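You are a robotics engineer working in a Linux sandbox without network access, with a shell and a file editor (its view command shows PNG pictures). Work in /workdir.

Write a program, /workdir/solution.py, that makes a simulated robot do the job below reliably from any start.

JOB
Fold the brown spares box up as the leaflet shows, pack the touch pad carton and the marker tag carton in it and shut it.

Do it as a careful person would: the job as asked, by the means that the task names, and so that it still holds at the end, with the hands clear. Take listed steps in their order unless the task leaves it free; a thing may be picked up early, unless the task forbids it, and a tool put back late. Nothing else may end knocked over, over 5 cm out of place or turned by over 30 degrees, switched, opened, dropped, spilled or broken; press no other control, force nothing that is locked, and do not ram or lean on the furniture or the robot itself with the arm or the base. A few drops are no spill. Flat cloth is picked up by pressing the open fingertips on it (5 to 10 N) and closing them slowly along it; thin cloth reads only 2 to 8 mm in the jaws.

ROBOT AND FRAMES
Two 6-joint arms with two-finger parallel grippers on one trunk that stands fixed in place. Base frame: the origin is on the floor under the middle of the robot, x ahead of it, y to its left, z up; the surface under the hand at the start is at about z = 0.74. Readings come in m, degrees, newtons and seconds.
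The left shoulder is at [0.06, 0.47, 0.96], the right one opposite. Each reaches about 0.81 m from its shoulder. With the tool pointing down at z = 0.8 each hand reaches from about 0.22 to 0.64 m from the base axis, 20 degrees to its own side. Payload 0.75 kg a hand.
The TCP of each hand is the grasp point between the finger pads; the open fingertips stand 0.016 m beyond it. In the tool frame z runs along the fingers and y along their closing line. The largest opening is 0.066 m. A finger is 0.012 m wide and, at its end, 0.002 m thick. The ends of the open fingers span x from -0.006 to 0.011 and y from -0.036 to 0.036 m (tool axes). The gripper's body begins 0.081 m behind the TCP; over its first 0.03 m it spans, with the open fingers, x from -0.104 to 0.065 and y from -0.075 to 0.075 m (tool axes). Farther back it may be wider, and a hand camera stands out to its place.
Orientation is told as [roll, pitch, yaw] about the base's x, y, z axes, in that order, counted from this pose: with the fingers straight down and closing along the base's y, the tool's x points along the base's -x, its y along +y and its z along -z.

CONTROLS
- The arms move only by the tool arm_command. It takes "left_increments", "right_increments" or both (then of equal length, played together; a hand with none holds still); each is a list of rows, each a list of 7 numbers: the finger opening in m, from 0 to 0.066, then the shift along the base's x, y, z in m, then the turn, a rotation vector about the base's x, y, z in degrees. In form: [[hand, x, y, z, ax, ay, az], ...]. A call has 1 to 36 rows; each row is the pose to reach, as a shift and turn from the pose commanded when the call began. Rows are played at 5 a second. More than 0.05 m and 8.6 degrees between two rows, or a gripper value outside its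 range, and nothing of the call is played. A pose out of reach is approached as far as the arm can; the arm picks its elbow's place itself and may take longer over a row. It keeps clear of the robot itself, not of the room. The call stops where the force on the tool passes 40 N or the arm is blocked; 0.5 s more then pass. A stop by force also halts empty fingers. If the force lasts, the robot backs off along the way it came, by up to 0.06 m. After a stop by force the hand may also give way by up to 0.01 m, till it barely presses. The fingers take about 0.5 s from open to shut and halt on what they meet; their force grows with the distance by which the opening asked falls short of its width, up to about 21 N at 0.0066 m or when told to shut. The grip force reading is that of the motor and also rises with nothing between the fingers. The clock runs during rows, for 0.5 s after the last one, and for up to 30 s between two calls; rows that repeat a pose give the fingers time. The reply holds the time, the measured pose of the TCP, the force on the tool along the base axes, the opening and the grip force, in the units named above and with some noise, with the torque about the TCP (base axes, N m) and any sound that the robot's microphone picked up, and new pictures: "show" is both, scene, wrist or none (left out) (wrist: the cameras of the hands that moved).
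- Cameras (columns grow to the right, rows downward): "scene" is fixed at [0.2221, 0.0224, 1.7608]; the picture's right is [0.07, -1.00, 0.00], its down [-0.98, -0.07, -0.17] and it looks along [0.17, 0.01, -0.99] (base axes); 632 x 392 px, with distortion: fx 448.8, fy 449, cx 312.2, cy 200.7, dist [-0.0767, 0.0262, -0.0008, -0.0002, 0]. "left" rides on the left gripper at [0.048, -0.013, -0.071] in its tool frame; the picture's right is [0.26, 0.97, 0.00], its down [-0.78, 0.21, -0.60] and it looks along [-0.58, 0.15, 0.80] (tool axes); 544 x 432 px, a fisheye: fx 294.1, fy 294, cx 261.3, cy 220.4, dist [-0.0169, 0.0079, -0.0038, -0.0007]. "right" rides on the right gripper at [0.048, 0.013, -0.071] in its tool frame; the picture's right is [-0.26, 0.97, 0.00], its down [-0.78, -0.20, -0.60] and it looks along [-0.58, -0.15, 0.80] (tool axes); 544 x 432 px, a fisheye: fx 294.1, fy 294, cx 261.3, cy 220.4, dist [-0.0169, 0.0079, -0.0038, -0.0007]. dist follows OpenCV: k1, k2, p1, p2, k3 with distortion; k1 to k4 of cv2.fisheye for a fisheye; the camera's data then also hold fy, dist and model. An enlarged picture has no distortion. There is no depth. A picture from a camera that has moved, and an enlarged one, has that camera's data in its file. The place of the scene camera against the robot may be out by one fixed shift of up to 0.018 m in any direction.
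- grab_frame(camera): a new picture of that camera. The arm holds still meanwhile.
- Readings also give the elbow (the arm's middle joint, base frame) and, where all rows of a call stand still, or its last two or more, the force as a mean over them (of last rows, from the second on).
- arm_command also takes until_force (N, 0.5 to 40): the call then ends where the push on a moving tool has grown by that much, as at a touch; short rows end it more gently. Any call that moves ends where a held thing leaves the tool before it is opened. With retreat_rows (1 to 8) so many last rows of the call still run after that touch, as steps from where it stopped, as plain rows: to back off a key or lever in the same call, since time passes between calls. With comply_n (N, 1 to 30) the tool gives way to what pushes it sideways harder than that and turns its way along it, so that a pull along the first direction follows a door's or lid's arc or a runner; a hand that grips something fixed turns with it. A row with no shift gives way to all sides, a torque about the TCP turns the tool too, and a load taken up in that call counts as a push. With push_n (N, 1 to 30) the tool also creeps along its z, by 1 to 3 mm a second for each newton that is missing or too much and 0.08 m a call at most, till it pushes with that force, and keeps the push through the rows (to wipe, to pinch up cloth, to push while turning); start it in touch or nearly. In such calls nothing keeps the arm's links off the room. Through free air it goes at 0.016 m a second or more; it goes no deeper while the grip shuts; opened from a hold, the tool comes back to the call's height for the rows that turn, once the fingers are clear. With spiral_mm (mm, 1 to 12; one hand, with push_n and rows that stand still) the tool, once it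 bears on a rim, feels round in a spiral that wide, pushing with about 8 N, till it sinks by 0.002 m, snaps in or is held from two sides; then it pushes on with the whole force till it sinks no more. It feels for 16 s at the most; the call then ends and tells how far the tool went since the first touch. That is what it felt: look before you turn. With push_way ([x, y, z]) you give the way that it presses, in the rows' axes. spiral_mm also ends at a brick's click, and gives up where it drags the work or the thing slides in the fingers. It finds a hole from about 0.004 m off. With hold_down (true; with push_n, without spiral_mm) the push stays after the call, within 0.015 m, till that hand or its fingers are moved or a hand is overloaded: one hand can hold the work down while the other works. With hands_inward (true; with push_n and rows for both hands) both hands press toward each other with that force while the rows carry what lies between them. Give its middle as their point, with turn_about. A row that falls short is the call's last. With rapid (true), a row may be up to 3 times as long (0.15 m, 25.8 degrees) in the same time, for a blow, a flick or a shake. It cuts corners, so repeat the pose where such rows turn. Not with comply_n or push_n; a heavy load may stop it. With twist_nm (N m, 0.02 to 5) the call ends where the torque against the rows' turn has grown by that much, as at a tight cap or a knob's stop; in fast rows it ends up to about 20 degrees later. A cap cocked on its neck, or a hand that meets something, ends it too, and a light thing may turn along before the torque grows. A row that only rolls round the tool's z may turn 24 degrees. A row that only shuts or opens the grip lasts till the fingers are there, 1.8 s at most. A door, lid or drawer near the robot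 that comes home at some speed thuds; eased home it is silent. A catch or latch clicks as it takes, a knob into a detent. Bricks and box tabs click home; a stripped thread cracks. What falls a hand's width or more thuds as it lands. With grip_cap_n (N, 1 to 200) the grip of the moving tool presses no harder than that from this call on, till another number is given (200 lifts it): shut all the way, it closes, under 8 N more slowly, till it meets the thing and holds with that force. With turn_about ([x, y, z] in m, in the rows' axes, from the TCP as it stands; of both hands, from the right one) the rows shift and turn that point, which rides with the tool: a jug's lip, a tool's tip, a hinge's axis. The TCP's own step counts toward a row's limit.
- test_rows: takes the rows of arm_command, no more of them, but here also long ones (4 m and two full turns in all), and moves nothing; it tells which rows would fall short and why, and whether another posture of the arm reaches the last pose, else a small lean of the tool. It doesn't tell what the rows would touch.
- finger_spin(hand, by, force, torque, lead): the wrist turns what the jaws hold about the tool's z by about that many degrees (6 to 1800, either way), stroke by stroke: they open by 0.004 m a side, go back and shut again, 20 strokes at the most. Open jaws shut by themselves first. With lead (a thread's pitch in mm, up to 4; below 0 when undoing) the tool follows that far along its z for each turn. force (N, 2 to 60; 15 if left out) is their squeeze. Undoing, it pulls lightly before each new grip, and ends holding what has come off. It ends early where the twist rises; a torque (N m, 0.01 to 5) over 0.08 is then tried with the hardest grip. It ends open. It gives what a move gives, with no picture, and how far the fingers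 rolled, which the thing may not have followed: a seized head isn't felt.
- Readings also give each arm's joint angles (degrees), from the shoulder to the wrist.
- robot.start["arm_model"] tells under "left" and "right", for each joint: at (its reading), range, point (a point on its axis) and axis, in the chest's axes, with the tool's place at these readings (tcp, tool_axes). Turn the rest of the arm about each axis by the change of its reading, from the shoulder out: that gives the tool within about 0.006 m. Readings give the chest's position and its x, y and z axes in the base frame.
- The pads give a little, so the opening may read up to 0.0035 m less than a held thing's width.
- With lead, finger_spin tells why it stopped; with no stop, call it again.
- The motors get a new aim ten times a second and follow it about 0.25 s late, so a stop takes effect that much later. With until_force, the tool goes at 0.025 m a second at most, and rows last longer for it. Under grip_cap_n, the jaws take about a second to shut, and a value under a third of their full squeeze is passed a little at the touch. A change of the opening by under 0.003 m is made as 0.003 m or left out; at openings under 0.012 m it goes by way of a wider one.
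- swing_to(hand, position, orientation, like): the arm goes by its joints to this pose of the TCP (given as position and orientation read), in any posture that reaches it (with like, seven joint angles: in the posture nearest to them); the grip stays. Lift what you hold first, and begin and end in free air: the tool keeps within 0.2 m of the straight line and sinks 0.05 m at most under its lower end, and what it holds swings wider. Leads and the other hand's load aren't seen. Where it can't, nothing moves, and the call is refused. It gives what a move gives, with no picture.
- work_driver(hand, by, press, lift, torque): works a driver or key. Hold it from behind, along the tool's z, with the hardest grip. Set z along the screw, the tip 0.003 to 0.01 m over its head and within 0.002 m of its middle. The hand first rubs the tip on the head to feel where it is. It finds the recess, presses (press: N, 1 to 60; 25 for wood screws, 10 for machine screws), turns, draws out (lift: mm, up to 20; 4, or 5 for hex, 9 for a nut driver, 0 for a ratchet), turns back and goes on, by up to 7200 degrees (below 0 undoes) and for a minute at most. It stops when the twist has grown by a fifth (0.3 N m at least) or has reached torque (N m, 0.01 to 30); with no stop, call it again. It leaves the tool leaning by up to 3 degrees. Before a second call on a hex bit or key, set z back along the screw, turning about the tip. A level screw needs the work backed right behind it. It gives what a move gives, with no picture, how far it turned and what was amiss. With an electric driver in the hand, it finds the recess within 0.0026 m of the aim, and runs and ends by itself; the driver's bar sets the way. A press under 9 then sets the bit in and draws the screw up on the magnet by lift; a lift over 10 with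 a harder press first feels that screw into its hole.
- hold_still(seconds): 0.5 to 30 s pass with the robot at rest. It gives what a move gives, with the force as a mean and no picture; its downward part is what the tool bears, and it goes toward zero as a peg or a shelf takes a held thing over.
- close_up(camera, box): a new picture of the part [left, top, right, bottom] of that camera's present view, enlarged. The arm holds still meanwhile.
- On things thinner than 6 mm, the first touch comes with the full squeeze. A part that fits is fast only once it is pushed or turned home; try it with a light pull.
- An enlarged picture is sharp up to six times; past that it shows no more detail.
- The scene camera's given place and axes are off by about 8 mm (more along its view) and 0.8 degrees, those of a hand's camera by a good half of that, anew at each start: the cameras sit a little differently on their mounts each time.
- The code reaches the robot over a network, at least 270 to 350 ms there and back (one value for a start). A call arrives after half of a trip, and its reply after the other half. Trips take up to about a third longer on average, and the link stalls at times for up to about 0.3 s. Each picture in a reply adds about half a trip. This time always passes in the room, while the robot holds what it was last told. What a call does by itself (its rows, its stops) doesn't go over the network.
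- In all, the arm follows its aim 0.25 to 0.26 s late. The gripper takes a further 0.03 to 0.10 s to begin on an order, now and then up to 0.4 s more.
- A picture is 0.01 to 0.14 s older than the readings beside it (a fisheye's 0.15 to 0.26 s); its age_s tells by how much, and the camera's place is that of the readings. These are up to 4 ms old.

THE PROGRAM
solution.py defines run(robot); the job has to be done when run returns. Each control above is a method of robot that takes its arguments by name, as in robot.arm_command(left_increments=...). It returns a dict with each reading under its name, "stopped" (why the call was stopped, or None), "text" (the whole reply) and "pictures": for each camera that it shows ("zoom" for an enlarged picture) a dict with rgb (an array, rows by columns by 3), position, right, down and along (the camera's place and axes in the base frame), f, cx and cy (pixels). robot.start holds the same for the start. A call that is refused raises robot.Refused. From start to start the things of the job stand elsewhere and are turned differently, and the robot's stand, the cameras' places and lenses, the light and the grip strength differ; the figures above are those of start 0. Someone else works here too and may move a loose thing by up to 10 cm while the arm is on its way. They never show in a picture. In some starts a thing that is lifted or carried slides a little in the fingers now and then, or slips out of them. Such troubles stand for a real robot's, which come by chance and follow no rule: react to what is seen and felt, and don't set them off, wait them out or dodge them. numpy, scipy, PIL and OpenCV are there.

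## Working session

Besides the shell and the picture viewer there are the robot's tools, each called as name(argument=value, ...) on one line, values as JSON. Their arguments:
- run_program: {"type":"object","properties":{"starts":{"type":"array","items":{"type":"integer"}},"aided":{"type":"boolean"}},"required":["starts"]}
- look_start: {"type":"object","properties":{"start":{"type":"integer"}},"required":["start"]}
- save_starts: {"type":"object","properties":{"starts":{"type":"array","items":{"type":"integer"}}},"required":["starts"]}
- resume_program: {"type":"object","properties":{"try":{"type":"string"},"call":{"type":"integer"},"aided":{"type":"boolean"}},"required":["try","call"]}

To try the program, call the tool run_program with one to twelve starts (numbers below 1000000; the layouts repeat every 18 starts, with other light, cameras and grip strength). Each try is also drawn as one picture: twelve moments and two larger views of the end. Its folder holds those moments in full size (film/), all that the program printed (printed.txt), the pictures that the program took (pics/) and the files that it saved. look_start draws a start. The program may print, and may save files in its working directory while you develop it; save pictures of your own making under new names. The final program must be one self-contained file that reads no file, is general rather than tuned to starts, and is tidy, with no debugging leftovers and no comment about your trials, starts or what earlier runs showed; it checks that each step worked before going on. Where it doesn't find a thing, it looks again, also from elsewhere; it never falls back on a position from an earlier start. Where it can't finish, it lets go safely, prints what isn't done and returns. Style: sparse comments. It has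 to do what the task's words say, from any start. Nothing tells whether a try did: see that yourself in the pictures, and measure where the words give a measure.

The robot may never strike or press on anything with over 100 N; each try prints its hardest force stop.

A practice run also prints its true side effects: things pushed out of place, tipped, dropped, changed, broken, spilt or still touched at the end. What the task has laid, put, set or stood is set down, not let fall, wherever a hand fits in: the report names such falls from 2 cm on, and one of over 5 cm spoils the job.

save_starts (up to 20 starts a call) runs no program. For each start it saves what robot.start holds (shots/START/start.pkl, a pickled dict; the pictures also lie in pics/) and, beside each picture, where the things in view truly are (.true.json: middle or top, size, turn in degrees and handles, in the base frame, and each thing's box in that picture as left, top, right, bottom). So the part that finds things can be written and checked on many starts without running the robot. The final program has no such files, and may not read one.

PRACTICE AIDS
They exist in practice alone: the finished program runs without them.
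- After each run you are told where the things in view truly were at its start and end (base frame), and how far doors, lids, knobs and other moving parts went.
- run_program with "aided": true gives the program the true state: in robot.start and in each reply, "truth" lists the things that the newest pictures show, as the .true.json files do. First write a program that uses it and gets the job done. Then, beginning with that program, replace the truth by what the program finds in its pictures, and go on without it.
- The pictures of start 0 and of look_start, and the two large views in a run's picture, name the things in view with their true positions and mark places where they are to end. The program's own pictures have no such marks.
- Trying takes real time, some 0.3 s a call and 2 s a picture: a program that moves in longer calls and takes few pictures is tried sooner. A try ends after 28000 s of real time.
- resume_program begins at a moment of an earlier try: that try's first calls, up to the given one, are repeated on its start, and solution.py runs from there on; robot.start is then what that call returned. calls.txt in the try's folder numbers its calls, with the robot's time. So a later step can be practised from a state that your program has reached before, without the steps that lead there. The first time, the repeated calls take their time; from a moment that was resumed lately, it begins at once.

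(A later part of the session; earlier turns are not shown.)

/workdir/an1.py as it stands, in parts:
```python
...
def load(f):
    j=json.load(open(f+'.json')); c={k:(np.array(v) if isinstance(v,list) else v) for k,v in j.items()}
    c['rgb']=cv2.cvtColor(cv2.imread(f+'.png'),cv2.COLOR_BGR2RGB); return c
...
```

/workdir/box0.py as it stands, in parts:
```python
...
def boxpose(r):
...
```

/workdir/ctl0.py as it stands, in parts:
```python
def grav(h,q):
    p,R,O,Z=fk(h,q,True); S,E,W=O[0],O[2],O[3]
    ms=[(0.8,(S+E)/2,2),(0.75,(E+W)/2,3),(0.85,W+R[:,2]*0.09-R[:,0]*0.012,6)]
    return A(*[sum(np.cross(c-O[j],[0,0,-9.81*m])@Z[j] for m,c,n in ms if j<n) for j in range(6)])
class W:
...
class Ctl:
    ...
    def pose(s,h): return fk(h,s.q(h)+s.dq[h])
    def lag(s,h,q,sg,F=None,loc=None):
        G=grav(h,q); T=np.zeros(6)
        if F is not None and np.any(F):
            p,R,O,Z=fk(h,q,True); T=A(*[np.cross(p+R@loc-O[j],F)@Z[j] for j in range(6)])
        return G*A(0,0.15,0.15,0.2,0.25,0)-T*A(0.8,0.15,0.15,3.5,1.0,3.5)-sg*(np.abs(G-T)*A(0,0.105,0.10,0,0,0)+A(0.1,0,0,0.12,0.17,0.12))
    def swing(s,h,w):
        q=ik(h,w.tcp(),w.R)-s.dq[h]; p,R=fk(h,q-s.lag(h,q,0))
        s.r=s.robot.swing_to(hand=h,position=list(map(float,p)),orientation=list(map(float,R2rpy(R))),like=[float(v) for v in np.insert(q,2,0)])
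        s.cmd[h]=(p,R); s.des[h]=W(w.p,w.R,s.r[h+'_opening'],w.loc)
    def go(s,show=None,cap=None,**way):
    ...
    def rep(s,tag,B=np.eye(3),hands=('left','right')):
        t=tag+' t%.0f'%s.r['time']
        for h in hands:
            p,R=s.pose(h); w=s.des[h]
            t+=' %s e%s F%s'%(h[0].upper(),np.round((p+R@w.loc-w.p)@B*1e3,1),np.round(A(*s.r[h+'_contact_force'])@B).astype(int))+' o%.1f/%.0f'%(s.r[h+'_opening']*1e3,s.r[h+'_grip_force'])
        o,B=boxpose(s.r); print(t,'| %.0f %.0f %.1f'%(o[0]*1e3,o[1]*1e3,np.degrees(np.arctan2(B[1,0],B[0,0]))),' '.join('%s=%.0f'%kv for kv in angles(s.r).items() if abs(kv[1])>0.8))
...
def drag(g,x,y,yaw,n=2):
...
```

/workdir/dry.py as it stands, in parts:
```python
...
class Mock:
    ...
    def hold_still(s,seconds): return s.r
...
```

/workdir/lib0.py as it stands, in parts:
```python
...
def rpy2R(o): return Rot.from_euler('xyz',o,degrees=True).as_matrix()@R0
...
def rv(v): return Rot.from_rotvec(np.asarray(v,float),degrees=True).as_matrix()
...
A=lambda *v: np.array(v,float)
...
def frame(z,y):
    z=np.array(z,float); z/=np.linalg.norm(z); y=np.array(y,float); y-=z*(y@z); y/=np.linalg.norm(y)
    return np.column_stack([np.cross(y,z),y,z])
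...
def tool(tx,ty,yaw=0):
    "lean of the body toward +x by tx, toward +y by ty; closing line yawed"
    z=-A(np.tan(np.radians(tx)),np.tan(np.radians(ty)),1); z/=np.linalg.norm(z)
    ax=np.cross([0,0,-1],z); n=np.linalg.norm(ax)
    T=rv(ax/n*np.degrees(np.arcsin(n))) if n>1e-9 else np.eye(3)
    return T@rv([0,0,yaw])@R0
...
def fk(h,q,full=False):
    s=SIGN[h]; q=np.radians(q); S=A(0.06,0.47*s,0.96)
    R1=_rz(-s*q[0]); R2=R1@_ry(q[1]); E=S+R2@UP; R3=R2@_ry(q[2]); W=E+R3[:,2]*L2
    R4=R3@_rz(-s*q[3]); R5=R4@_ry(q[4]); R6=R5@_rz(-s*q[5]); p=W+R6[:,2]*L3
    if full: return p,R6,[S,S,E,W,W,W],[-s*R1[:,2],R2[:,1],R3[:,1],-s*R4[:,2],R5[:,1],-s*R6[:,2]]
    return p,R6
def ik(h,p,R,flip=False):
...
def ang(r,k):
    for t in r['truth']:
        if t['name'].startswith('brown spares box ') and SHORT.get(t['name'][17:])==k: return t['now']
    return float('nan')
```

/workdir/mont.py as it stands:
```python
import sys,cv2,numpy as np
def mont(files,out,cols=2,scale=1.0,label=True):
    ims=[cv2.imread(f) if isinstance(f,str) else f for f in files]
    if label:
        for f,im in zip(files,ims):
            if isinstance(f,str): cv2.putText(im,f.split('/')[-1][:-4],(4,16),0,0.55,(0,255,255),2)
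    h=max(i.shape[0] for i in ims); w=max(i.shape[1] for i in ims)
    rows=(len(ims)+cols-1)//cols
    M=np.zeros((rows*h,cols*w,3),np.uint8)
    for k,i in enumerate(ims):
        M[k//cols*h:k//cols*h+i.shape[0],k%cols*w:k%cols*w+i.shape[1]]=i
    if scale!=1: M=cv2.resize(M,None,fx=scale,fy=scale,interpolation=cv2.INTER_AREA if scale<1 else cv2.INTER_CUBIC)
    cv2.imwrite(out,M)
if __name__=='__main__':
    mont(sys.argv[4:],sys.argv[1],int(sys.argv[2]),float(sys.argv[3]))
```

```bash
cd /workdir
cat > an2.py <<'E'
from lib0 import *
exec(open('ctl0.py').read())
import pickle,sys
D=[]
for f in sys.argv[1:]:
  for cmd,sg,des,r in pickle.load(open(f'runs/{f}/log.pkl','rb')):
    if r['stopped']: continue
    for h in cmd:
        q=ik(h,A(*r[h+'_position']),rpy2R(r[h+'_orientation'])); qc=ik(h,*cmd[h])
        if qc is None: continue
        p,R,O,Z=fk(h,q,True); F=A(*r[h+'_contact_force']); M=A(*r[h+'_moment'])
        T=A(*[(np.cross(p-O[j],F)+M)@Z[j] for j in range(6)])
        D.append(np.r_[q-qc,T,grav(h,q),h=='left'])
D=np.array(D)
for j in range(6):
  for m in (1,0):
    d=D[D[:,18]==m]; X=np.c_[d[:,j],d[:,12+j],np.ones(len(d))]; c=np.linalg.lstsq(X,d[:,6+j],rcond=None)[0]
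    print(j,m,'Nm/deg %.3f (kp %.1f) G %.2f c %.2f res %.3f range %.2f'%(c[0],c[0]*57.3,c[1],c[2],(X@c-d[:,6+j]).std(),d[:,6+j].std()))
E
python an2.py 016_start0; python - <<'E'
import pickle
L=pickle.load(open('/workdir/runs/016_start0/log.pkl','rb')); print(L[8][3]['text'][:1200])
E
```

```text
0 1 Nm/deg 1.129 (kp 64.7) G 0.00 c -0.02 res 0.275 range 0.33
0 0 Nm/deg 1.572 (kp 90.1) G 0.00 c 0.18 res 1.123 range 1.49
1 1 Nm/deg 3.719 (kp 213.1) G -1.02 c 2.19 res 1.279 range 5.33
1 0 Nm/deg 1.756 (kp 100.6) G 0.81 c -8.18 res 0.844 range 2.73
2 1 Nm/deg 5.670 (kp 324.9) G 1.19 c -5.71 res 1.239 range 3.12
2 0 Nm/deg 3.879 (kp 222.3) G 0.30 c -1.89 res 1.238 range 2.10
3 1 Nm/deg 1.289 (kp 73.9) G -0.24 c -0.08 res 0.201 range 0.41
3 0 Nm/deg 0.534 (kp 30.6) G -0.32 c -0.11 res 0.282 range 0.38
4 1 Nm/deg -0.268 (kp -15.4) G -4.30 c 0.16 res 1.147 range 1.18
4 0 Nm/deg 3.550 (kp 203.4) G -0.33 c -0.16 res 1.641 range 1.94
5 1 Nm/deg 0.173 (kp 9.9) G 0.12 c 0.03 res 0.047 range 0.11
5 0 Nm/deg -0.065 (kp -3.7) G 1.53 c 0.04 res 0.064 range 0.08
time: 29.9
left_position: [0.4422, 0.0717, 0.7617]
left_orientation: [-2.5, 0.2, 87.0]
left_contact_force: [4.0, -5.5, 13.7]
left_moment: [0.12, 0.75, -0.11]
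left_opening: 0.0608
left_grip_force: 6.3
left_joint angles: [46.8, 53.0, 0.0, 63.1, -1.8, 61.9, 134.5]
left_elbow: [0.249, 0.2692, 1.0932]
right_position: [0.4438, -0.0211, 0.7681]
right_orientation: [-20.1, 33.7, -105.0]
right_contact_force: [14.5, 9.8, -9.2]
right_moment: [-0.08, -0.18, -0.05]
right_opening: 0.066
right_grip_force: 0.1
right_joint angles: [38.0, 55.6, 0.0, 65.8, 46.6, 54.1, 110.0]
right_elbow: [0.2809, -0.2972, 1.0801]
right joints allow a turn about the tool's z of: [60.0, -280.0]
chest position: [0.0001, -0.0001, 0.9601]
chest axes: [[1.0, 0.0, 0.0002], [0.0, 1.0, 0.0], [-0.0002, 0.0, 1.0]]
```

```bash
cd /workdir && cat > an3.py <<'E'
from lib0 import *
exec(open('ctl0.py').read())
import pickle,sys
f,h=sys.argv[1:3]
for i,(cmd,sg,des,r) in enumerate(pickle.load(open(f'runs/{f}/log.pkl','rb'))):
    if h not in cmd or not int(sys.argv[3])<=i<=int(sys.argv[4]): continue
    q=ik(h,A(*r[h+'_position']),rpy2R(r[h+'_orientation'])); qc=ik(h,*cmd[h])
    p,R,O,Z=fk(h,q,True); F=A(*r[h+'_contact_force']); M=A(*r[h+'_moment'])
    T=A(*[(np.cross(p-O[j],F)+M)@Z[j] for j in range(6)])
    print(i,'q-qc',(q-qc).round(2),'sg',sg[h].astype(int),'T',T.round(1),'Fff',des[h][4].round(),'F',F.round(),'o',r[h+'_opening'])
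print(grav(h,q).round(2))
E
python an3.py 016_start0 left 0 14; python an3.py 016_start0 right 4 20
```

```text
0 q-qc [0.09 1.61 0.39 0.03 0.02 0.19] sg [ 1 -1 -1 -1  1  1] T [-0.3  1.8  0.2 -0.1 -0.5  0. ] Fff [0. 0. 0.] F [ 2. -1. -6.] o 0.0
1 q-qc [-0.15  1.51  0.64  0.14 -0.21 -0.07] sg [-1 -1 -1 -1  1  1] T [-0.1  2.5  1.3 -0.  -0.2  0.1] Fff [0. 0. 0.] F [ 0.  0. -8.] o 0.0
2 q-qc [-0.13  1.38  0.78  0.21 -0.42 -0.34] sg [ 1 -1 -1 -1  1  1] T [-0.4  2.2  1.3 -0.1 -0.2  0.1] Fff [0. 0. 0.] F [ 1.  1. -7.] o 0.0656
3 q-qc [ 0.39 -0.6   0.09  0.42  0.91  0.72] sg [ 1  1  1  1 -1 -1] T [ 0.3 -8.2 -1.5  0.3  2.3  0.2] Fff [  0.   0. -18.] F [-9.  8. 19.] o 0.0632
4 q-qc [ 0.54 -0.47 -0.19  0.41  0.71 -0.35] sg [-1  1  1  1 -1 -1] T [ 0.5 -9.8 -5.5  0.6 -0.1 -0.1] Fff [  0.   0. -18.] F [ 3. -4. 17.] o 0.0612
5 q-qc [ 0.3  -0.   -0.8   0.59  1.07 -0.97] sg [-1 -1  1  1 -1  1] T [ 0.1 -8.4 -5.6  0.5 -0.9 -0.1] Fff [  0.   0. -18.] F [ 6. -6. 13.] o 0.0612
6 q-qc [ 0.08 -0.05 -0.65  0.62  0.76 -0.92] sg [ 1 -1  1 -1 -1  1] T [ 0.2 -8.7 -6.   0.5 -1.2 -0.1] Fff [  0.   0. -18.] F [ 6. -7. 14.] o 0.061
7 q-qc [-0.04 -0.01 -0.77  0.57  0.78 -1.03] sg [ 1 -1  1 -1 -1  1] T [-0.1 -8.1 -5.2  0.3 -0.7 -0.2] Fff [  0.   0. -18.] F [ 5. -4. 14.] o 0.0608
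8 q-qc [ 0.02 -0.02 -0.77  0.4   0.79 -0.9 ] sg [ 1 -1  1 -1 -1  1] T [ 0.6 -8.3 -5.4  0.4 -0.8 -0.1] Fff [  0.   0. -18.] F [ 4. -6. 14.] o 0.0608
9 q-qc [ 0.24 -0.48  0.    0.4   0.46 -0.53] sg [-1  1 -1  1 -1  1] T [ 0.9 -5.6  0.6  0.4  2.9 -0.1] Fff [  0.   0. -18.] F [-11.  10.  16.] o 0.066
10 q-qc [ 0.24 -0.44 -0.05  0.41  0.48 -0.64] sg [-1  1 -1  1 -1  1] T [ 0.1 -5.9  0.1  0.2  2.6 -0.1] Fff [  0.   0. -18.] F [-9.  9. 16.] o 0.066
11 q-qc [ 0.08  2.33  0.62 -0.19 -0.    0.01] sg [-1 -1 -1  1  1 -1] T [-0.2  2.8  0.9 -0.2 -0.7 -0. ] Fff [0. 0. 0.] F [ 2. -1. -6.] o 0.066
12 q-qc [ 0.08  2.15  0.45 -0.18  0.21  0.01] sg [-1 -1 -1  1  1 -1] T [ 0.   2.5  1.1 -0.1 -0.3 -0. ] Fff [0. 0. 0.] F [ 0. -0. -5.] o 0.066
13 q-qc [ 0.13 -1.37 -0.53  0.75  0.03  0.51] sg [-1  1  1  1 -1 -1] T [  0.  -11.1  -5.7   1.   -0.    0.2] Fff [  0.   0. -22.] F [ 1. -1. 22.] o 0.066
14 q-qc [ 0.17 -1.4  -0.46  0.64 -0.08  0.62] sg [-1  1  1  1 -1 -1] T [  0.  -10.9  -5.8   1.   -0.2   0.2] Fff [  0.   0. -22.] F [ 1. -1. 21.] o 0.066
[ 0.    7.88  2.95 -0.01  0.03  0.  ]
4 q-qc [ 0.11  0.48  0.55 -0.7   0.25  0.56] sg [-1  1 -1  1 -1 -1] T [ 2.1  0.3  3.  -0.4  2.8 -0. ] Fff [0. 0. 0.] F [-11.  -8.   4.] o 0.066
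5 q-qc [ 0.1   0.44  0.67 -0.59  0.06  0.41] sg [-1  1 -1  1 -1 -1] T [ 2.  -0.6  2.1 -0.2  2.4 -0. ] Fff [0. 0. 0.] F [-9. -6.  5.] o 0.066
6 q-qc [ 0.11  0.46  0.61 -0.61  0.08  0.44] sg [-1  1 -1  1 -1 -1] T [ 1.2 -0.1  2.3 -0.4  2.2 -0.1] Fff [0. 0. 0.] F [-9. -7.  4.] o 0.066
7 q-qc [ 0.09  0.5   0.54 -0.63  0.12  0.46] sg [-1  1 -1  1 -1 -1] T [ 1.4 -0.2  2.  -0.2  2.  -0. ] Fff [0. 0. 0.] F [-8. -6.  4.] o 0.066
8 q-qc [-0.8   2.17  0.18 -0.51 -0.63 -0.16] sg [ 1 -1  1  1  1  1] T [-2.8  1.9 -2.8 -0.1 -3.6 -0.1] Fff [-2.  0.  0.] F [14. 10. -9.] o 0.066
9 q-qc [-0.84  2.15  0.19 -0.32 -0.41 -0.07] sg [ 1 -1  1  1  1  1] T [-2.9  2.3 -1.8 -0.2 -2.9  0.1] Fff [-2.  0.  0.] F [12.  7. -9.] o 0.066
10 q-qc [-0.02  2.52 -0.38 -0.27  0.1   0.01] sg [ 1 -1  1 -1  1  1] T [-1.4  2.2 -1.7  0.1 -2.7  0. ] Fff [-5.  0.  7.] F [10.  9. -8.] o 0.066
11 q-qc [-0.03  2.48 -0.39 -0.25  0.17  0.09] sg [ 1 -1  1 -1  1  1] T [-1.   2.1 -1.2  0.1 -2.2  0.1] Fff [-5.  0.  7.] F [ 8.  8. -7.] o 0.066
12 q-qc [ 0.11  2.39  0.54 -0.15  0.02  0.01] sg [-1 -1 -1 -1  1  1] T [-0.3  3.5  1.6 -0.6 -0.4  0.1] Fff [0. 0. 0.] F [ 1.  1. -6.] o 0.066
13 q-qc [-0.1   0.09  0.62 -0.8   0.16  0.65] sg [ 1  1 -1  1 -1 -1] T [ 0.4 -1.5  1.9 -0.5  0.9 -0. ] Fff [0. 0. 0.] F [-6. -6.  7.] o 0.066
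14 q-qc [-0.01  0.02  0.29 -0.04  0.23  0.86] sg [ 1  1 -1  1 -1 -1] T [ 0.2 -2.6  0.8 -0.2  0.9  0.1] Fff [ 0.  0. -5.] F [-4. -5. 10.] o 0.0648
15 q-qc [ 0.18 -0.05  0.    0.66  0.34  0.74] sg [-1  1 -1  1  1 -1] T [-0.  -3.5 -2.6  0.6  0.5  0.2] Fff [  0.   0. -10.] F [2. 2. 8.] o 0.0648
16 q-qc [ 0.23 -0.21 -0.03  1.34  0.64  0.61] sg [-1  1 -1  1  1 -1] T [ 0.1 -4.7 -2.3  0.6  1.1  0.2] Fff [  0.   0. -15.] F [-0.  0. 12.] o 0.064
17 q-qc [-2.45 -0.59  1.27 -0.04  0.18  0.66] sg [ 1  1 -1  1 -1  1] T [-2.3 -5.7  4.  -1.   0.7  0.1] Fff [  0.   8. -15.] F [-10. -21.  24.] o 0.0658
18 q-qc [-3.6  -0.39  1.45 -1.46 -0.85  1.18] sg [ 1  1 -1  1  1 -1] T [-0.1  0.5  0.5  0.  -0.2  0.1] Fff [  1.  14. -15.] F [-1. -0. -1.] o 0.0652
[ 0.    6.15  2.18 -0.15 -0.26  0.07]
```

```bash
cd /workdir && sed -i 's/T\*A(0.8,0.15,0.15,3.5,1.0,3.5)/T*A(0.6,0.15,0.15,1.8,0.8,2.5)/' ctl0.py && cat > e10.py <<'E'
from scipy.optimize import brentq
def ident(g):
    for h,p in (('right',A(0.42,-0.14,0.74)),):
        R=tool(0,0,0); g.swing(h,W(p+A(0,0,0.06),R,0.066)); F=A(0,0,-30)
        g.go(**{h:[W(p+A(0,0,0.01),R,0.0,wait=3),W(p,R,0.0,step=0.004),W(p,R,0,F=F)]}); print('ident from',len(g.log))
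        for d in (A(0.7,-0.7,0),A(0.7,0.7,0)):
            for k in (1,2,3,2,1,0,-1,-2,-3,-2,-1,0): g.go(**{h:[W(p+d*k*(0.008 if d[1]<0 else 0.002),R,0,F=F,wait=1)]})
        g.go(**{h:[W(p,R,0),W(p+A(0,0,0.08),R,0.066)]})
def main(robot,g):
    ident(g)
    drag(g,0.34,0.06,-3); o,B=boxpose(g.r)
    if 'DRY' in globals(): o=A(.34,.06,.74); B=rv([0,0,-3]); globals()['boxpose']=lambda r:(o,B)
    def P(tip,R,op,loc=(0.0025,0,0.016),F=(0,0,0),**k): return W(o+B@A(*tip)/1e3,B@R,op,loc,F=B@A(*F),**k)
    RL=lambda a: rv([0,-a,0])@frame([0,0,-1],[1,0,0])
    RR=lambda b: rv([0,b,0])@frame(tool(0,-35)[:,2],[1,0,0])
    la=lambda op:A(0.0025,-op/2,0.016)
    lb=A(-0.0035,0.033,0.016); YR,YL=-72,65
    def tilt(h='left'):
        y=(B.T@g.pose(h)[1])[:,1]; return np.degrees(np.arcsin(y[2]))
    def Af(x,a,op,o2=None,z=2,**k): return P((x,YL,z),RL(a),op,la(op if o2 is None else o2),**k)
    g.swing('left',Af(73,-3,0.066,z=100))
    g.swing('right',P((143,YR,40),RR(15),0.066,lb))
    o,B=boxpose(g.r); F=(0,0,-18); a0=-3.5
    g.go(left=[Af(71,a0,0.066,z=15,wait=2),Af(71,a0,0.066,z=3,step=0.004),Af(71,a0,0.066,F=F)],
     right=[P((143,YR,15),RR(15),0.066,lb),P((143,YR,1),RR(15),0.066,lb,step=0.004)]); g.rep('down %.1f'%tilt(),B)
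    g.go(left=[Af(71,a0,0,0.062,wait=5,F=F)],cap=7); g.rep('pinch %.1f'%tilt(),B,['left'])
    op=g.r['left_opening']
    g.go(left=[Af(71,a,0,op,F=F) for a in (-2,-1,0,1,2,3)]); g.rep('lift %.1f'%tilt(),B,['left'])
    if ang(g.r,'Rs')<3: return
    o,B=boxpose(g.r)
    g.go(right=[P((133,YR,1),RR(15),0.066,lb,step=0.004),P((133,YR,1),RR(15),0.066,lb,F=(-2,0,0))]); g.rep('under',B,['right'])
    g.go(left=[Af(73,3,0.066,F=(0,0,-12),wait=2),Af(73,a0,0.066,F=F,wait=1)]); g.rep('let go %.1f'%tilt(),B)
    g.go(left=[Af(73,a0,0,0.062,wait=5,F=F)],cap=12,show='wrist'); g.rep('pinch2 %.1f'%tilt(),B,['left'])
    op=g.r['left_opening']; th=np.radians(min(ang(g.r,'Rs'),8))
    E=lambda t:A(86.5+48.3*np.cos(t)-73,48.3*np.sin(t)-3)
    s0=E(th)@A(-np.sin(np.radians(a0)),np.cos(np.radians(a0)))
    def opn(a):
        a=np.radians(a); t=brentq(lambda t:E(t)@A(-np.sin(a),np.cos(a))-s0,-0.2,a+0.8); return E(t)@A(np.cos(a),np.sin(a))/1e3
    g.go(left=[Af(73,0,0,op,F=F),Af(73,3,0,op,F=F)],right=[P((143,YR,3),RR(15),0.066,lb),P((150,YR-20,40),RR(15),0.066,lb)]); g.rep('a3',B,['left'])
    g.go(right=[P((130,YR-80,120),RR(5),0.066,lb)])
    a1=3
    for a in (10,20,30,40,50):
        g.go(left=[Af(73,b,0,opn(b)+op-opn(a0),F=F) for b in np.linspace(a1,a,4)[1:]],show='wrist' if a==40 else None); a1=a; g.rep('a%d %.1f'%(a,tilt()),B,['left'])
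        if ang(g.r,'Rs')<3: return
    g.go(left=[Af(73,a,0.066,F=(0,0,-8),wait=2),Af(79,a,0.066,z=6),Af(81,0,0.066,z=6)]); g.rep('back',B,['left'])
    o,B=boxpose(g.r)
    g.go(left=[Af(82,0,0.066,F=(0,0,-10)),Af(82,0,0.03,F=(0,0,-10),jump=False,step=0.003)],cap=200); g.rep('close30',B,['left'])
    def cl(t,op,r=5,**k):
        a=np.radians(t); return P((86.5+r*np.cos(a),YL,1.5+r*np.sin(a)),RL(t-90),op,**k)
    g.go(left=[Af(84,0,0.003,F=(0,0,-10),jump=False,step=0.003),cl(90,0,wait=2)],show='wrist'); g.rep('clamp',B,['left'])
    for top in (90,110,120,130,138):
        o,B=boxpose(g.r)
        g.go(left=[cl(90,0,wait=2),cl(top,0,F=(0,0,-3))]); g.rep('over%d %.1f'%(top,tilt()),B,['left'])
        g.go(left=[cl(90,0),cl(90,0.06,r=12,wait=2)]); g.rep('  rel',B,[])
    for k in range(2):
        g.r=robot.hold_still(seconds=25); g.rep('wait',B,[])
E
cat lib0.py box0.py ctl0.py e10.py > solution.py; python dry.py 0 2>&1 | tail
```

```text
dry ok 60 calls
```

```bash
cd /workdir && sed -i 's/A(0.42,-0.14,0.74)/A(0.485,-0.135,0.74)/' e10.py && cat lib0.py box0.py ctl0.py e10.py > solution.py; python dry.py 0 2>&1 | tail -3
```

```text
dry ok 60 calls
```

run_program(starts=[0], aided=true)

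```text
start 0: the program ran to its end; ended at 24 s after 17 calls; force stops 1, the hardest at 40 N; side effects: none; picture: runs/017_start0/film.png
truly, at the start (base frame, m): brown spares box middle [0.353, 0.09, 0.741], turned 7.0 degrees; touch pad carton middle [0.399, -0.21, 0.749], turned 90.0 degrees; brown spares box inside top [0.353, 0.092, 0.743], turned 7.0 degrees; marker tag carton middle [0.566, -0.256, 0.749], turned 21.0 degrees; tennis ball middle [0.31, -0.326, 0.777], turned -84.0 degrees; brown spares box inner wall middle [0.374, -0.079, 0.741], turned to 0.0 degrees (shut 90.0, open 0.0); brown spares box wall top middle [0.371, -0.052, 0.741], turned to -0.0 degrees (shut 90.0, open 0.0); small black dish middle [0.31, -0.326, 0.75], turned -84.0 degrees; brown spares box front wall middle [0.368, -0.025, 0.741], turned to -0.0 degrees (shut 90.0, open 0.0); brown spares box left front ear middle [0.258, -0.04, 0.741], turned to -0.0 degrees (shut 90.0, open 0.0); brown spares box right front ear middle [0.477, -0.013, 0.741], turned to -0.0 degrees (shut 90.0, open 0.0); brown spares box left side middle [0.243, 0.076, 0.741], turned to 0.0 degrees (shut 90.0, open 0.0); brown spares box left back ear middle [0.229, 0.19, 0.741], turned to 0.0 degrees (shut 90.0, open 0.0); brown spares box back wall middle [0.339, 0.205, 0.741], turned to -0.0 degrees (shut 90.0, open 0.0); brown spares box right side middle [0.463, 0.104, 0.741], turned to 0.0 degrees (shut 90.0, open 0.0); brown spares box right back ear middle [0.448, 0.218, 0.741], turned to 0.0 degrees (shut 90.0, open 0.0)
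truly, at the end (base frame, m): brown spares box middle [0.353, 0.09, 0.741], turned 7.0 degrees; touch pad carton middle [0.399, -0.21, 0.749], turned 90.0 degrees; brown spares box inside top [0.353, 0.092, 0.743], turned 7.0 degrees; marker tag carton middle [0.566, -0.256, 0.749], turned 21.0 degrees; brown spares box right front ear middle [0.477, -0.013, 0.741], turned to -0.0 degrees (shut 90.0, open 0.0); brown spares box inner wall middle [0.374, -0.079, 0.741], turned to 0.0 degrees (shut 90.0, open 0.0); brown spares box wall top middle [0.371, -0.052, 0.741], turned to -0.0 degrees (shut 90.0, open 0.0); brown spares box front wall middle [0.368, -0.025, 0.741], turned to -0.0 degrees (shut 90.0, open 0.0); brown spares box right side middle [0.463, 0.104, 0.741], turned to 0.0 degrees (shut 90.0, open 0.0); brown spares box left front ear middle [0.258, -0.04, 0.741], turned to -0.0 degrees (shut 90.0, open 0.0); small black dish middle [0.31, -0.326, 0.75], turned -84.0 degrees; tennis ball middle [0.31, -0.326, 0.777], turned -84.0 degrees; brown spares box left side middle [0.243, 0.076, 0.741], turned to 0.0 degrees (shut 90.0, open 0.0); brown spares box left back ear middle [0.229, 0.19, 0.741], turned to 0.0 degrees (shut 90.0, open 0.0); brown spares box back wall middle [0.339, 0.205, 0.741], turned to -0.0 degrees (shut 90.0, open 0.0); brown spares box right back ear middle [0.448, 0.218, 0.741], turned to 0.0 degrees (shut 90.0, open 0.0)
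truly, parts that move: brown spares box inner wall turns from 90 (shut) to 0 (open) degrees: 0 at the start, 0 to 0 on the way, 0 at the end; brown spares box wall top turns from 90 (shut) to 0 (open) degrees: -0 at the start, -0 to -0 on the way, -0 at the end; brown spares box front wall turns from 90 (shut) to 0 (open) degrees: -0 at the start, -0 to -0 on the way, -0 at the end; brown spares box left front ear turns from 90 (shut) to 0 (open) degrees: -0 at the start, -0 to -0 on the way, -0 at the end; brown spares box right front ear turns from 90 (shut) to 0 (open) degrees: -0 at the start, -0 to -0 on the way, -0 at the end; brown spares box left side turns from 90 (shut) to 0 (open) degrees: 0 at the start, 0 to 0 on the way, 0 at the end; brown spares box left back ear turns from 90 (shut) to 0 (open) degrees: 0 at the start, 0 to 0 on the way, 0 at the end; brown spares box back wall turns from 90 (shut) to 0 (open) degrees: -0 at the start, -0 to -0 on the way, -0 at the end
ident from 1
STOPPED stopped in row 2 (right hand): the force on the tool passed its limit at 40 N (the readings are from after the stop); the commanded pose is now the measured one
```

```bash
cd /workdir && python an3.py 017_start0 right 0 14; sed -i 's/^    ident(g)$//' e10.py && cat lib0.py box0.py ctl0.py e10.py > solution.py; python dry.py 0 2>&1 | tail -3
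```

```text
0 q-qc [ 0.19 -2.12 -0.57  0.19 -0.09  0.05] sg [-1  1  1  1 -1 -1] T [  0.1 -14.6  -8.    0.3  -0.4   0.1] Fff [  0.   0. -30.] F [ 3.  3. 26.] o 0.0
1 q-qc [ 0.98 -1.76 -0.38  0.25  0.67  0.63] sg [-1  1 -1  1  1 -1] T [  1.  -12.9  -5.4   0.4   1.    0.1] Fff [  0.   0. -30.] F [-4. -0. 26.] o 0.0
2 q-qc [ 1.81 -1.85 -0.17  0.45  1.05  0.49] sg [-1  1 -1 -1 -1 -1] T [  2.6 -10.5  -0.1   0.8   4.3   0. ] Fff [  0.   0. -30.] F [-20. -10.  27.] o 0.0
3 q-qc [ 2.57 -1.68 -0.51  0.59  1.75  0.5 ] sg [-1  1 -1 -1 -1 -1] T [  3.5 -11.    0.6   1.1   5.3   0. ] Fff [  0.   0. -30.] F [-24. -11.  30.] o 0.0
4 q-qc [ 1.74 -0.51 -0.64  0.63  0.57 -0.6 ] sg [-1 -1  1 -1 -1  1] T [ 2.4 -9.9 -6.5  1.  -1.2 -0. ] Fff [  0.   0. -30.] F [ 3.  8. 16.] o 0.0
5 q-qc [ 0.99 -0.48 -0.71  0.45  0.37 -0.58] sg [-1 -1  1 -1 -1  1] T [ 1.2 -9.9 -7.3  0.5 -1.9 -0.1] Fff [  0.   0. -30.] F [ 7.  8. 15.] o 0.0
6 q-qc [ 0.24 -0.47 -0.74  0.25  0.15 -0.65] sg [-1 -1  1 -1 -1  1] T [-0.1 -9.6 -7.7  0.2 -2.4  0. ] Fff [  0.   0. -30.] F [11.  8. 13.] o 0.0
7 q-qc [-0.69 -0.47 -0.77 -0.28 -0.01 -0.36] sg [ 1 -1  1  1 -1  1] T [-0.8 -9.1 -7.6 -0.2 -2.5 -0. ] Fff [  0.   0. -30.] F [12.  7. 12.] o 0.0
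8 q-qc [-1.53 -0.24 -0.31 -0.29  0.02 -0.29] sg [ 1 -1 -1  1  1  1] T [-2.  -8.1 -6.1 -0.5 -1.6 -0. ] Fff [  0.   0. -30.] F [10.  3. 12.] o 0.0
9 q-qc [-2.3  -0.44 -0.85 -0.49 -0.2  -0.27] sg [ 1 -1  1  1 -1  1] T [-2.3 -9.4 -8.7 -0.6 -3.2  0. ] Fff [  0.   0. -30.] F [16.  7. 11.] o 0.0
10 q-qc [-1.45 -1.77 -0.39 -0.52  0.11  0.44] sg [ 1  1 -1  1  1 -1] T [ -1.6 -10.4  -2.5  -0.6   2.2  -0. ] Fff [  0.   0. -30.] F [-7. -9. 23.] o 0.0
11 q-qc [-0.69 -1.83 -0.25 -0.3   0.12  0.6 ] sg [ 1  1 -1  1  1 -1] T [ -0.6 -10.9  -3.6  -0.2   1.5   0. ] Fff [  0.   0. -30.] F [-5. -5. 23.] o 0.0
12 q-qc [ 0.26 -1.93 -0.04 -0.08  0.1   0.85] sg [-1  1 -1  1  1 -1] T [  0.5 -10.1  -2.1   0.2   2.4   0.1] Fff [  0.   0. -30.] F [-11.  -7.  23.] o 0.0
13 q-qc [ 0.22 -1.93 -0.04 -0.05  0.6   0.61] sg [-1  1 -1  1  1 -1] T [  0.4 -10.6  -1.    0.1   3.5   0.1] Fff [  0.   0. -30.] F [-15. -10.  26.] o 0.0
14 q-qc [ 0.21 -1.99  0.07 -0.1   1.3   0.52] sg [-1  1 -1  1 -1 -1] T [  0.6 -11.    0.6   0.1   5.2   0.1] Fff [  0.   0. -30.] F [-21. -15.  30.] o 0.0
[ 0.    8.75  3.29  0.05  0.06 -0.  ]
dry ok 33 calls
```

run_program(starts=[0], aided=true)

```text
start 0: the program ran to its end; ended at 39 s after 16 calls; force stops 0; side effects: flat box is still touched; picture: runs/018_start0/film.png
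truly, at the start (base frame, m): brown spares box middle [0.353, 0.09, 0.741], turned 7.0 degrees; touch pad carton middle [0.399, -0.21, 0.749], turned 90.0 degrees; brown spares box inside top [0.353, 0.092, 0.743], turned 7.0 degrees; marker tag carton middle [0.566, -0.256, 0.749], turned 21.0 degrees; tennis ball middle [0.31, -0.326, 0.777], turned -84.0 degrees; brown spares box inner wall middle [0.374, -0.079, 0.741], turned to 0.0 degrees (shut 90.0, open 0.0); brown spares box wall top middle [0.371, -0.052, 0.741], turned to -0.0 degrees (shut 90.0, open 0.0); small black dish middle [0.31, -0.326, 0.75], turned -84.0 degrees; brown spares box front wall middle [0.368, -0.025, 0.741], turned to -0.0 degrees (shut 90.0, open 0.0); brown spares box left front ear middle [0.258, -0.04, 0.741], turned to -0.0 degrees (shut 90.0, open 0.0); brown spares box right front ear middle [0.477, -0.013, 0.741], turned to -0.0 degrees (shut 90.0, open 0.0); brown spares box left side middle [0.243, 0.076, 0.741], turned to 0.0 degrees (shut 90.0, open 0.0); brown spares box left back ear middle [0.229, 0.19, 0.741], turned to 0.0 degrees (shut 90.0, open 0.0); brown spares box back wall middle [0.339, 0.205, 0.741], turned to -0.0 degrees (shut 90.0, open 0.0); brown spares box right side middle [0.463, 0.104, 0.741], turned to 0.0 degrees (shut 90.0, open 0.0); brown spares box right back ear middle [0.448, 0.218, 0.741], turned to 0.0 degrees (shut 90.0, open 0.0)
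truly, at the end (base frame, m): brown spares box middle [0.342, 0.062, 0.742], turned -2.0 degrees; touch pad carton middle [0.399, -0.21, 0.749], turned 90.0 degrees; brown spares box inside top [0.342, 0.063, 0.743], turned -2.0 degrees; marker tag carton middle [0.566, -0.256, 0.749], turned 21.0 degrees; brown spares box right back ear middle [0.457, 0.172, 0.742], turned to 0.1 degrees (shut 90.0, open 0.0); brown spares box right side middle [0.453, 0.057, 0.742], turned to 0.1 degrees (shut 90.0, open 0.0); brown spares box back wall middle [0.347, 0.177, 0.742], turned to 0.0 degrees (shut 90.0, open 0.0); brown spares box right front ear middle [0.448, -0.06, 0.742], turned to 0.1 degrees (shut 90.0, open 0.0); brown spares box right lid wing middle [0.452, 0.287, 0.742], turned to 0.1 degrees (shut 90.0, open 0.0); brown spares box inner wall middle [0.336, -0.108, 0.742], turned to -0.0 degrees (shut 90.0, open 0.0); brown spares box wall top middle [0.337, -0.082, 0.742], turned to -0.0 degrees (shut 90.0, open 0.0); brown spares box front wall middle [0.338, -0.054, 0.742], turned to 0.1 degrees (shut 90.0, open 0.0); brown spares box lid middle [0.351, 0.288, 0.742], turned to -0.0 degrees (shut 90.0, open 0.0); brown spares box left back ear middle [0.236, 0.181, 0.742], turned to 0.1 degrees (shut 90.0, open 0.0); brown spares box left side middle [0.232, 0.066, 0.742], turned to 0.1 degrees (shut 90.0, open 0.0); brown spares box left front ear middle [0.227, -0.052, 0.742], turned to 0.0 degrees (shut 90.0, open 0.0)
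truly, parts that move: brown spares box inner wall turns from 90 (shut) to 0 (open) degrees: 0 at the start, 0 to 0 on the way, -0 at the end; brown spares box wall top turns from 90 (shut) to 0 (open) degrees: -0 at the start, -0 to -0 on the way, -0 at the end; brown spares box front wall turns from 90 (shut) to 0 (open) degrees: -0 at the start, -0 to 0.1 on the way, 0.1 at the end; brown spares box left front ear turns from 90 (shut) to 0 (open) degrees: -0 at the start, -0 to -0 on the way, 0 at the end; brown spares box right front ear turns from 90 (shut) to 0 (open) degrees: -0 at the start, -0 to 0.1 on the way, 0.1 at the end; brown spares box left side turns from 90 (shut) to 0 (open) degrees: 0 at the start, 0 to 0.1 on the way, 0.1 at the end; brown spares box left back ear turns from 90 (shut) to 0 (open) degrees: 0 at the start, 0 to 0.1 on the way, 0.1 at the end; brown spares box back wall turns from 90 (shut) to 0 (open) degrees: -0 at the start, -0 to 0.1 on the way, 0 at the end
drag t9 | 343 64 0.9 
drag t12 | 341 60 -1.6 
down -3.1 t22 L e[1.  0.3 1.7] F[-3  3 13] o64.6/0 R e[ 0.3 -0.7 -0.3] F[-10  -8   4] o66.0/0 | 341 60 -1.7 
pinch -2.7 t24 L e[3.  0.4 1. ] F[-4  4 12] o57.4/6 | 342 60 -1.7 
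lift 3.6 t26 L e[5.1 0.1 1.2] F[10 -8 10] o57.0/6 | 342 60 -1.7 Rs=8
under t28 R e[-1.2  1.  -0. ] F[16 11 -8] o66.0/0 | 341 60 -1.7 Rs=8
let go -2.8 t30 L e[-0.7  0.9  1.1] F[-13  10  14] o64.8/0 R e[-3.2  2.4  0.2] F[14 10 -7] o66.0/0 | 338 62 -2.0 
pinch2 -2.8 t32 L e[2.9 0.8 1.4] F[ 3 -2 12] o52.8/12 | 341 62 -2.8 
a3 t34 L e[6.1 1.  1.1] F[ 8 -5 10] o52.0/12 | 340 63 -2.3 Rs=7
a10 9.6 t38 L e[-1.5  0.8 -0.9] F[ 1 -1  8] o24.4/0 | 340 62 -2.1
```

```bash
cd /workdir
sed -i 's/T\*A(0.6,0.15,0.15,1.8,0.8,2.5)/T*A(0.6,0.22,0.15,0.5,0.42,1.5)/' ctl0.py && cat > e11.py <<'E'
from scipy.optimize import brentq
def main(robot,g):
    drag(g,0.34,0.05,-3); o,B=boxpose(g.r)
    if 'DRY' in globals(): o=A(.34,.05,.74); B=rv([0,0,-3]); globals()['boxpose']=lambda r:(o,B)
    def P(tip,R,op,loc=(0.0025,0,0.016),F=(0,0,0),**k): return W(o+B@A(*tip)/1e3,B@R,op,loc,F=B@A(*F),**k)
    RL=lambda a: rv([0,-a,0])@frame([0,0,-1],[-1,0,0])
    RR=lambda a,c: rv([0,-a,0])@rv([c,0,0])@frame([0,0,-1],[-1,0,0])
    YR,YL=-68,68; gam=lambda a:np.interp(a,[3,22],[25,8])
    def tilt(h):
        y=(B.T@g.pose(h)[1])[:,1]; return np.degrees(np.arcsin(-y[2]))
    def Lf(x,a,op,o2=None,z=2,**k): return P((x,YL,z),RL(a),op,A(0.0025,(op if o2 is None else o2)/2,0.016),**k)
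    def Rf(x,a,op,o2=None,z=2,c=None,**k): return P((x,YR,z),RR(a,gam(a) if c is None else c),op,A(0.0085,(op if o2 is None else o2)/2,0.016),**k)
    g.swing('left',Lf(73,-3,0.066,z=60))
    g.swing('right',Rf(73,-2,0.066,z=60))
    o,B=boxpose(g.r); F=(0,0,-20); a0=-3.2; a2=-1.5
    g.go(left=[Lf(71,a0,0.066,z=15,wait=2),Lf(71,a0,0.066,z=3,step=0.004),Lf(71,a0,0.066,F=F)],
     right=[Rf(72,a2,0.066,z=15),Rf(72,a2,0.066,z=3,step=0.004),Rf(72,a2,0.066,F=F)]); g.rep('down %.1f %.1f'%(tilt('left'),tilt('right')),B)
    g.go(left=[Lf(71,a0,0,0.062,wait=5,F=F)],cap=7); g.rep('pinch %.1f'%tilt('left'),B,['left'])
    op=g.r['left_opening']
    g.go(left=[Lf(71,a,0,op,F=F) for a in (-2,-1,0,1,2,3)]); g.rep('lift %.1f'%tilt('left'),B,['left'])
    if ang(g.r,'Rs')<3: return
    g.go(right=[Rf(72,a2,0,0.061,wait=5,F=F)],cap=10,show='wrist'); g.rep('pinch2 %.1f'%tilt('right'),B)
    g.go(left=[Lf(71,3,0.066,z=3,wait=1),Lf(71,3,0.066,z=30),P((60,200,120),RL(0),0.066)]); g.rep('let go',B,['right'])
    op=g.r['right_opening']; th=np.radians(min(ang(g.r,'Rs'),8))
    E=lambda t:A(86.5+48.3*np.cos(t)-72,48.3*np.sin(t)-3)
    s0=E(th)@A(-np.sin(np.radians(a2)),np.cos(np.radians(a2)))
    def opn(a):
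        a=np.radians(a); t=brentq(lambda t:E(t)@A(-np.sin(a),np.cos(a))-s0,-0.2,a+0.8); return E(t)@A(np.cos(a),np.sin(a))/1e3
    a1=a2
    for a in (4,10,20,30,40,50):
        g.go(right=[Rf(72,b,0,opn(b)+op-opn(a2),F=F) for b in np.linspace(a1,a,4)[1:]],show='wrist' if a==40 else None); a1=a; g.rep('a%d %.1f'%(a,tilt('right')),B,['right'])
        if ang(g.r,'Rs')<3: return
    g.go(right=[Rf(72,a,0.066,F=(0,0,-8),wait=2),Rf(79,a,0.066,z=6),Rf(81,25,0.066,z=6),Rf(81,0,0.066,z=6,c=15)]); g.rep('back',B,['right'])
    o,B=boxpose(g.r)
    g.go(right=[Rf(82,0,0.066,F=(0,0,-10),c=15),Rf(82,0,0.03,F=(0,0,-10),c=15,jump=False,step=0.003)],cap=200); g.rep('close30',B,['right'])
    def cl(t,op,r=5,**k):
        a=np.radians(t); return P((86.5+r*np.cos(a),YR,1.5+r*np.sin(a)),RR(t-90,np.interp(t,[90,110],[15,5])),op,**k)
    g.go(right=[Rf(84,0,0.003,F=(0,0,-10),c=15,jump=False,step=0.003),cl(90,0,wait=2)],show='wrist'); g.rep('clamp',B,['right'])
    for top in (90,110,120,130,138):
        o,B=boxpose(g.r)
        g.go(right=[cl(90,0,wait=2),cl(min(top,110),0),cl(top,0,F=(0,0,-3))]); g.rep('over%d %.1f'%(top,tilt('right')),B,['right'])
        g.go(right=[cl(min(top,110),0),cl(90,0),cl(90,0.06,r=12,wait=2)]); g.rep('  rel',B,[])
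    for k in range(2):
        g.r=robot.hold_still(seconds=25); g.rep('wait',B,[])
E
cat lib0.py box0.py ctl0.py e11.py > solution.py; python dry.py 0 2>&1 | tail
```

```text
dry ok 31 calls
```

run_program(starts=[0], aided=true)

```text
start 0: the program ran to its end; ended at 135 s after 33 calls; force stops 0; side effects: none; picture: runs/019_start0/film.png
truly, at the start (base frame, m): brown spares box middle [0.353, 0.09, 0.741], turned 7.0 degrees; touch pad carton middle [0.399, -0.21, 0.749], turned 90.0 degrees; brown spares box inside top [0.353, 0.092, 0.743], turned 7.0 degrees; marker tag carton middle [0.566, -0.256, 0.749], turned 21.0 degrees; tennis ball middle [0.31, -0.326, 0.777], turned -84.0 degrees; brown spares box inner wall middle [0.374, -0.079, 0.741], turned to 0.0 degrees (shut 90.0, open 0.0); brown spares box wall top middle [0.371, -0.052, 0.741], turned to -0.0 degrees (shut 90.0, open 0.0); small black dish middle [0.31, -0.326, 0.75], turned -84.0 degrees; brown spares box front wall middle [0.368, -0.025, 0.741], turned to -0.0 degrees (shut 90.0, open 0.0); brown spares box left front ear middle [0.258, -0.04, 0.741], turned to -0.0 degrees (shut 90.0, open 0.0); brown spares box right front ear middle [0.477, -0.013, 0.741], turned to -0.0 degrees (shut 90.0, open 0.0); brown spares box left side middle [0.243, 0.076, 0.741], turned to 0.0 degrees (shut 90.0, open 0.0); brown spares box left back ear middle [0.229, 0.19, 0.741], turned to 0.0 degrees (shut 90.0, open 0.0); brown spares box back wall middle [0.339, 0.205, 0.741], turned to -0.0 degrees (shut 90.0, open 0.0); brown spares box right side middle [0.463, 0.104, 0.741], turned to 0.0 degrees (shut 90.0, open 0.0); brown spares box right back ear middle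 [0.448, 0.218, 0.741], turned to 0.0 degrees (shut 90.0, open 0.0)
truly, at the end (base frame, m): brown spares box middle [0.271, 0.087, 0.741], turned 8.0 degrees; touch pad carton middle [0.399, -0.21, 0.749], turned 90.0 degrees; brown spares box inside top [0.271, 0.089, 0.743], turned 8.0 degrees; marker tag carton middle [0.566, -0.256, 0.749], turned 21.0 degrees; brown spares box right front ear middle [0.38, -0.016, 0.765], turned to 1.5 degrees (shut 90.0, open 0.0); brown spares box front wall middle [0.288, -0.028, 0.742], turned to 1.0 degrees (shut 90.0, open 0.0); brown spares box wall top middle [0.292, -0.055, 0.742], turned to -0.2 degrees (shut 90.0, open 0.0); brown spares box right side middle [0.364, 0.101, 0.765], turned to 72.1 degrees (shut 90.0, open 0.0); brown spares box inner wall middle [0.296, -0.081, 0.743], turned to 0.8 degrees (shut 90.0, open 0.0); brown spares box right back ear middle [0.348, 0.215, 0.764], turned to -1.1 degrees (shut 90.0, open 0.0); brown spares box right lid wing middle [0.338, 0.329, 0.742], turned to 0.2 degrees (shut 90.0, open 0.0); brown spares box left front ear middle [0.179, -0.045, 0.742], turned to 0.1 degrees (shut 90.0, open 0.0); brown spares box back wall middle [0.255, 0.202, 0.742], turned to 0.0 degrees (shut 90.0, open 0.0); brown spares box left side middle [0.162, 0.071, 0.742], turned to 0.0 degrees (shut 90.0, open 0.0); brown spares box lid middle [0.239, 0.311, 0.742], turned to -0.0 degrees (shut 90.0, open 0.0); brown spares box left back ear middle [0.145, 0.185, 0.742], turned to 0.1 degrees (shut 90.0, open 0.0)
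truly, parts that move: brown spares box inner wall turns from 90 (shut) to 0 (open) degrees: 0 at the start, 0 to 0.8 on the way, 0.8 at the end; brown spares box wall top turns from 90 (shut) to 0 (open) degrees: -0 at the start, -0.2 to -0 on the way, -0.2 at the end; brown spares box front wall turns from 90 (shut) to 0 (open) degrees: -0 at the start, -0 to 1 on the way, 1 at the end; brown spares box left front ear turns from 90 (shut) to 0 (open) degrees: -0 at the start, -0 to 0.4 on the way, 0.1 at the end; brown spares box right front ear turns from 90 (shut) to 0 (open) degrees: -0 at the start, -2.6 to 1.5 on the way, 1.5 at the end; brown spares box left side turns from 90 (shut) to 0 (open) degrees: 0 at the start, 0 to 0.1 on the way, 0 at the end; brown spares box left back ear turns from 90 (shut) to 0 (open) degrees: 0 at the start, 0 to 0.1 on the way, 0.1 at the end; brown spares box back wall turns from 90 (shut) to 0 (open) degrees: -0 at the start, -0.3 to 0.2 on the way, 0 at the end
drag t9 | 346 54 0.0 
drag t13 | 343 50 -2.0 
down -2.9 -1.6 t22 L e[1.4 0.  1. ] F[-9  6 21] o64.4/0 R e[ 1.8 -0.3 -0.2] F[-4 -7 20] o66.0/0 | 343 50 -1.9 
pinch -2.7 t25 L e[4.7 0.3 1. ] F[ 7 -5 17] o61.6/6 | 344 51 -2.3 
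lift 3.0 t27 L e[3.2 0.2 0.9] F[ 8 -6 17] o58.2/6 | 344 51 -2.3 Rs=7
pinch2 -1.7 t29 L e[3.2 0.2 1. ] F[ 6 -5 16] o58.2/6 R e[ 1.2 -0.4 -0.2] F[ 7  5 16] o59.6/10 | 344 51 -2.3 Rs=7
let go t33 R e[ 0.8 -0.3 -0.1] F[-2 -3 16] o59.6/10 | 344 51 -2.2 Rs=7
a4 3.7 t34 R e[ 1.5 -0.3 -0.2] F[ 4  3 16] o59.2/10 | 344 51 -2.2 Rs=14
a10 9.4 t36 R e[ 1.8 -0.3  0.1] F[ 5  5 16] o58.8/9 | 344 51 -2.2 Rs=20
a20 20.5 t39 R e[ 8.4 -2.2 -0.9] F[ 4  2 15] o46.0/7 | 343 51 -2.4 Rs=28
a30 30.0 t41 R e[ 8.4 -3.4 -1.3] F[ 9 11 12] o44.6/10 | 342 50 -3.2 Rs=36
a40 40.1 t42 R e[ 9.  -3.5 -0.5] F[ 7  6 15] o44.2/10 | 342 50 -3.2 Rs=46
a50 49.8 t44 R e[ 9.1 -3.9 -0. ] F[ 5  5 17] o44.2/9 | 341 50 -3.3 Rs=56
back t48 R e[ 1.4 -1.3 -0.7] F[-12 -12   3] o66.0/0 | 334 48 0.3 Rs=24
close30 t51 R e[11.3 -1.3  3.9] F[13 11  6] o34.2/8 | 333 48 0.3 Rs=29
clamp t53 R e[10.6  2.3 17.4] F[5 4 5] o13.2/21 | 325 45 0.7 Rs=55
over90 1.4 t55 R e[12.   3.1 21.1] F[ 1 -1 12] o9.6/20 | 321 44 0.9 Rs=64
  rel t57 | 312 44 -0.7 Rs=31
over110 21.5 t60 R e[ 6.3  9.7 23.5] F[-5 -8 23] o14.0/21 | 299 46 1.2 Rs=68
  rel t62 | 295 45 0.3 Rs=35
over120 31.4 t65 R e[ 7.7 10.6 27. ] F[-1  0 18] o14.0/21 | 285 52 4.1 Rs=78
  rel t68 | 281 50 2.6 Rs=39
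over130 41.7 t72 R e[ 5.5 12.6 28.3] F[-5 -6 27] o16.0/21 | 270 63 7.0 Rs=83
  rel t75 | 264 62 5.1 Rs=42
over138 49.2 t79 R e[-1.9 13.2 15. ] F[-2  1 15] o2.6/21 | 272 90 8.2 RF=-3 Rs=137 RB=-2
  rel t83 | 271 87 8.3 RF=2 fw=1 Rs=72 RB=-1
wait t109 | 271 87 8.3 RF=2 fw=1 Rs=72 RB=-1
wait t135 | 271 87 8.3 RF=2 fw=1 Rs=72 RB=-1
```

```bash
cd /workdir
rm -f v/a.png; ls runs/019_start0/film runs/019_start0/pics | tr '\n' ' '; python mont.py v/a.png 3 0.9 $(ls runs/019_start0/pics/*right.png | sed -n 2,4p) $(ls runs/019_start0/film/*.png | sed -n '5p;6p;8p')
```

```text
runs/019_start0/film: 00_0s.png 01_9s.png 02_22s.png 03_27s.png 04_39s.png 05_44s.png 06_57s.png 07_62s.png 08_75s.png 09_83s.png 10_135s.png 11_135s.png  runs/019_start0/pics: 000_left.json 000_left.png 000_right.json 000_right.png 000_scene.json 000_scene.png 015_right.json 015_right.png 023_right.json 023_right.png 029_right.json 029_right.png 
```

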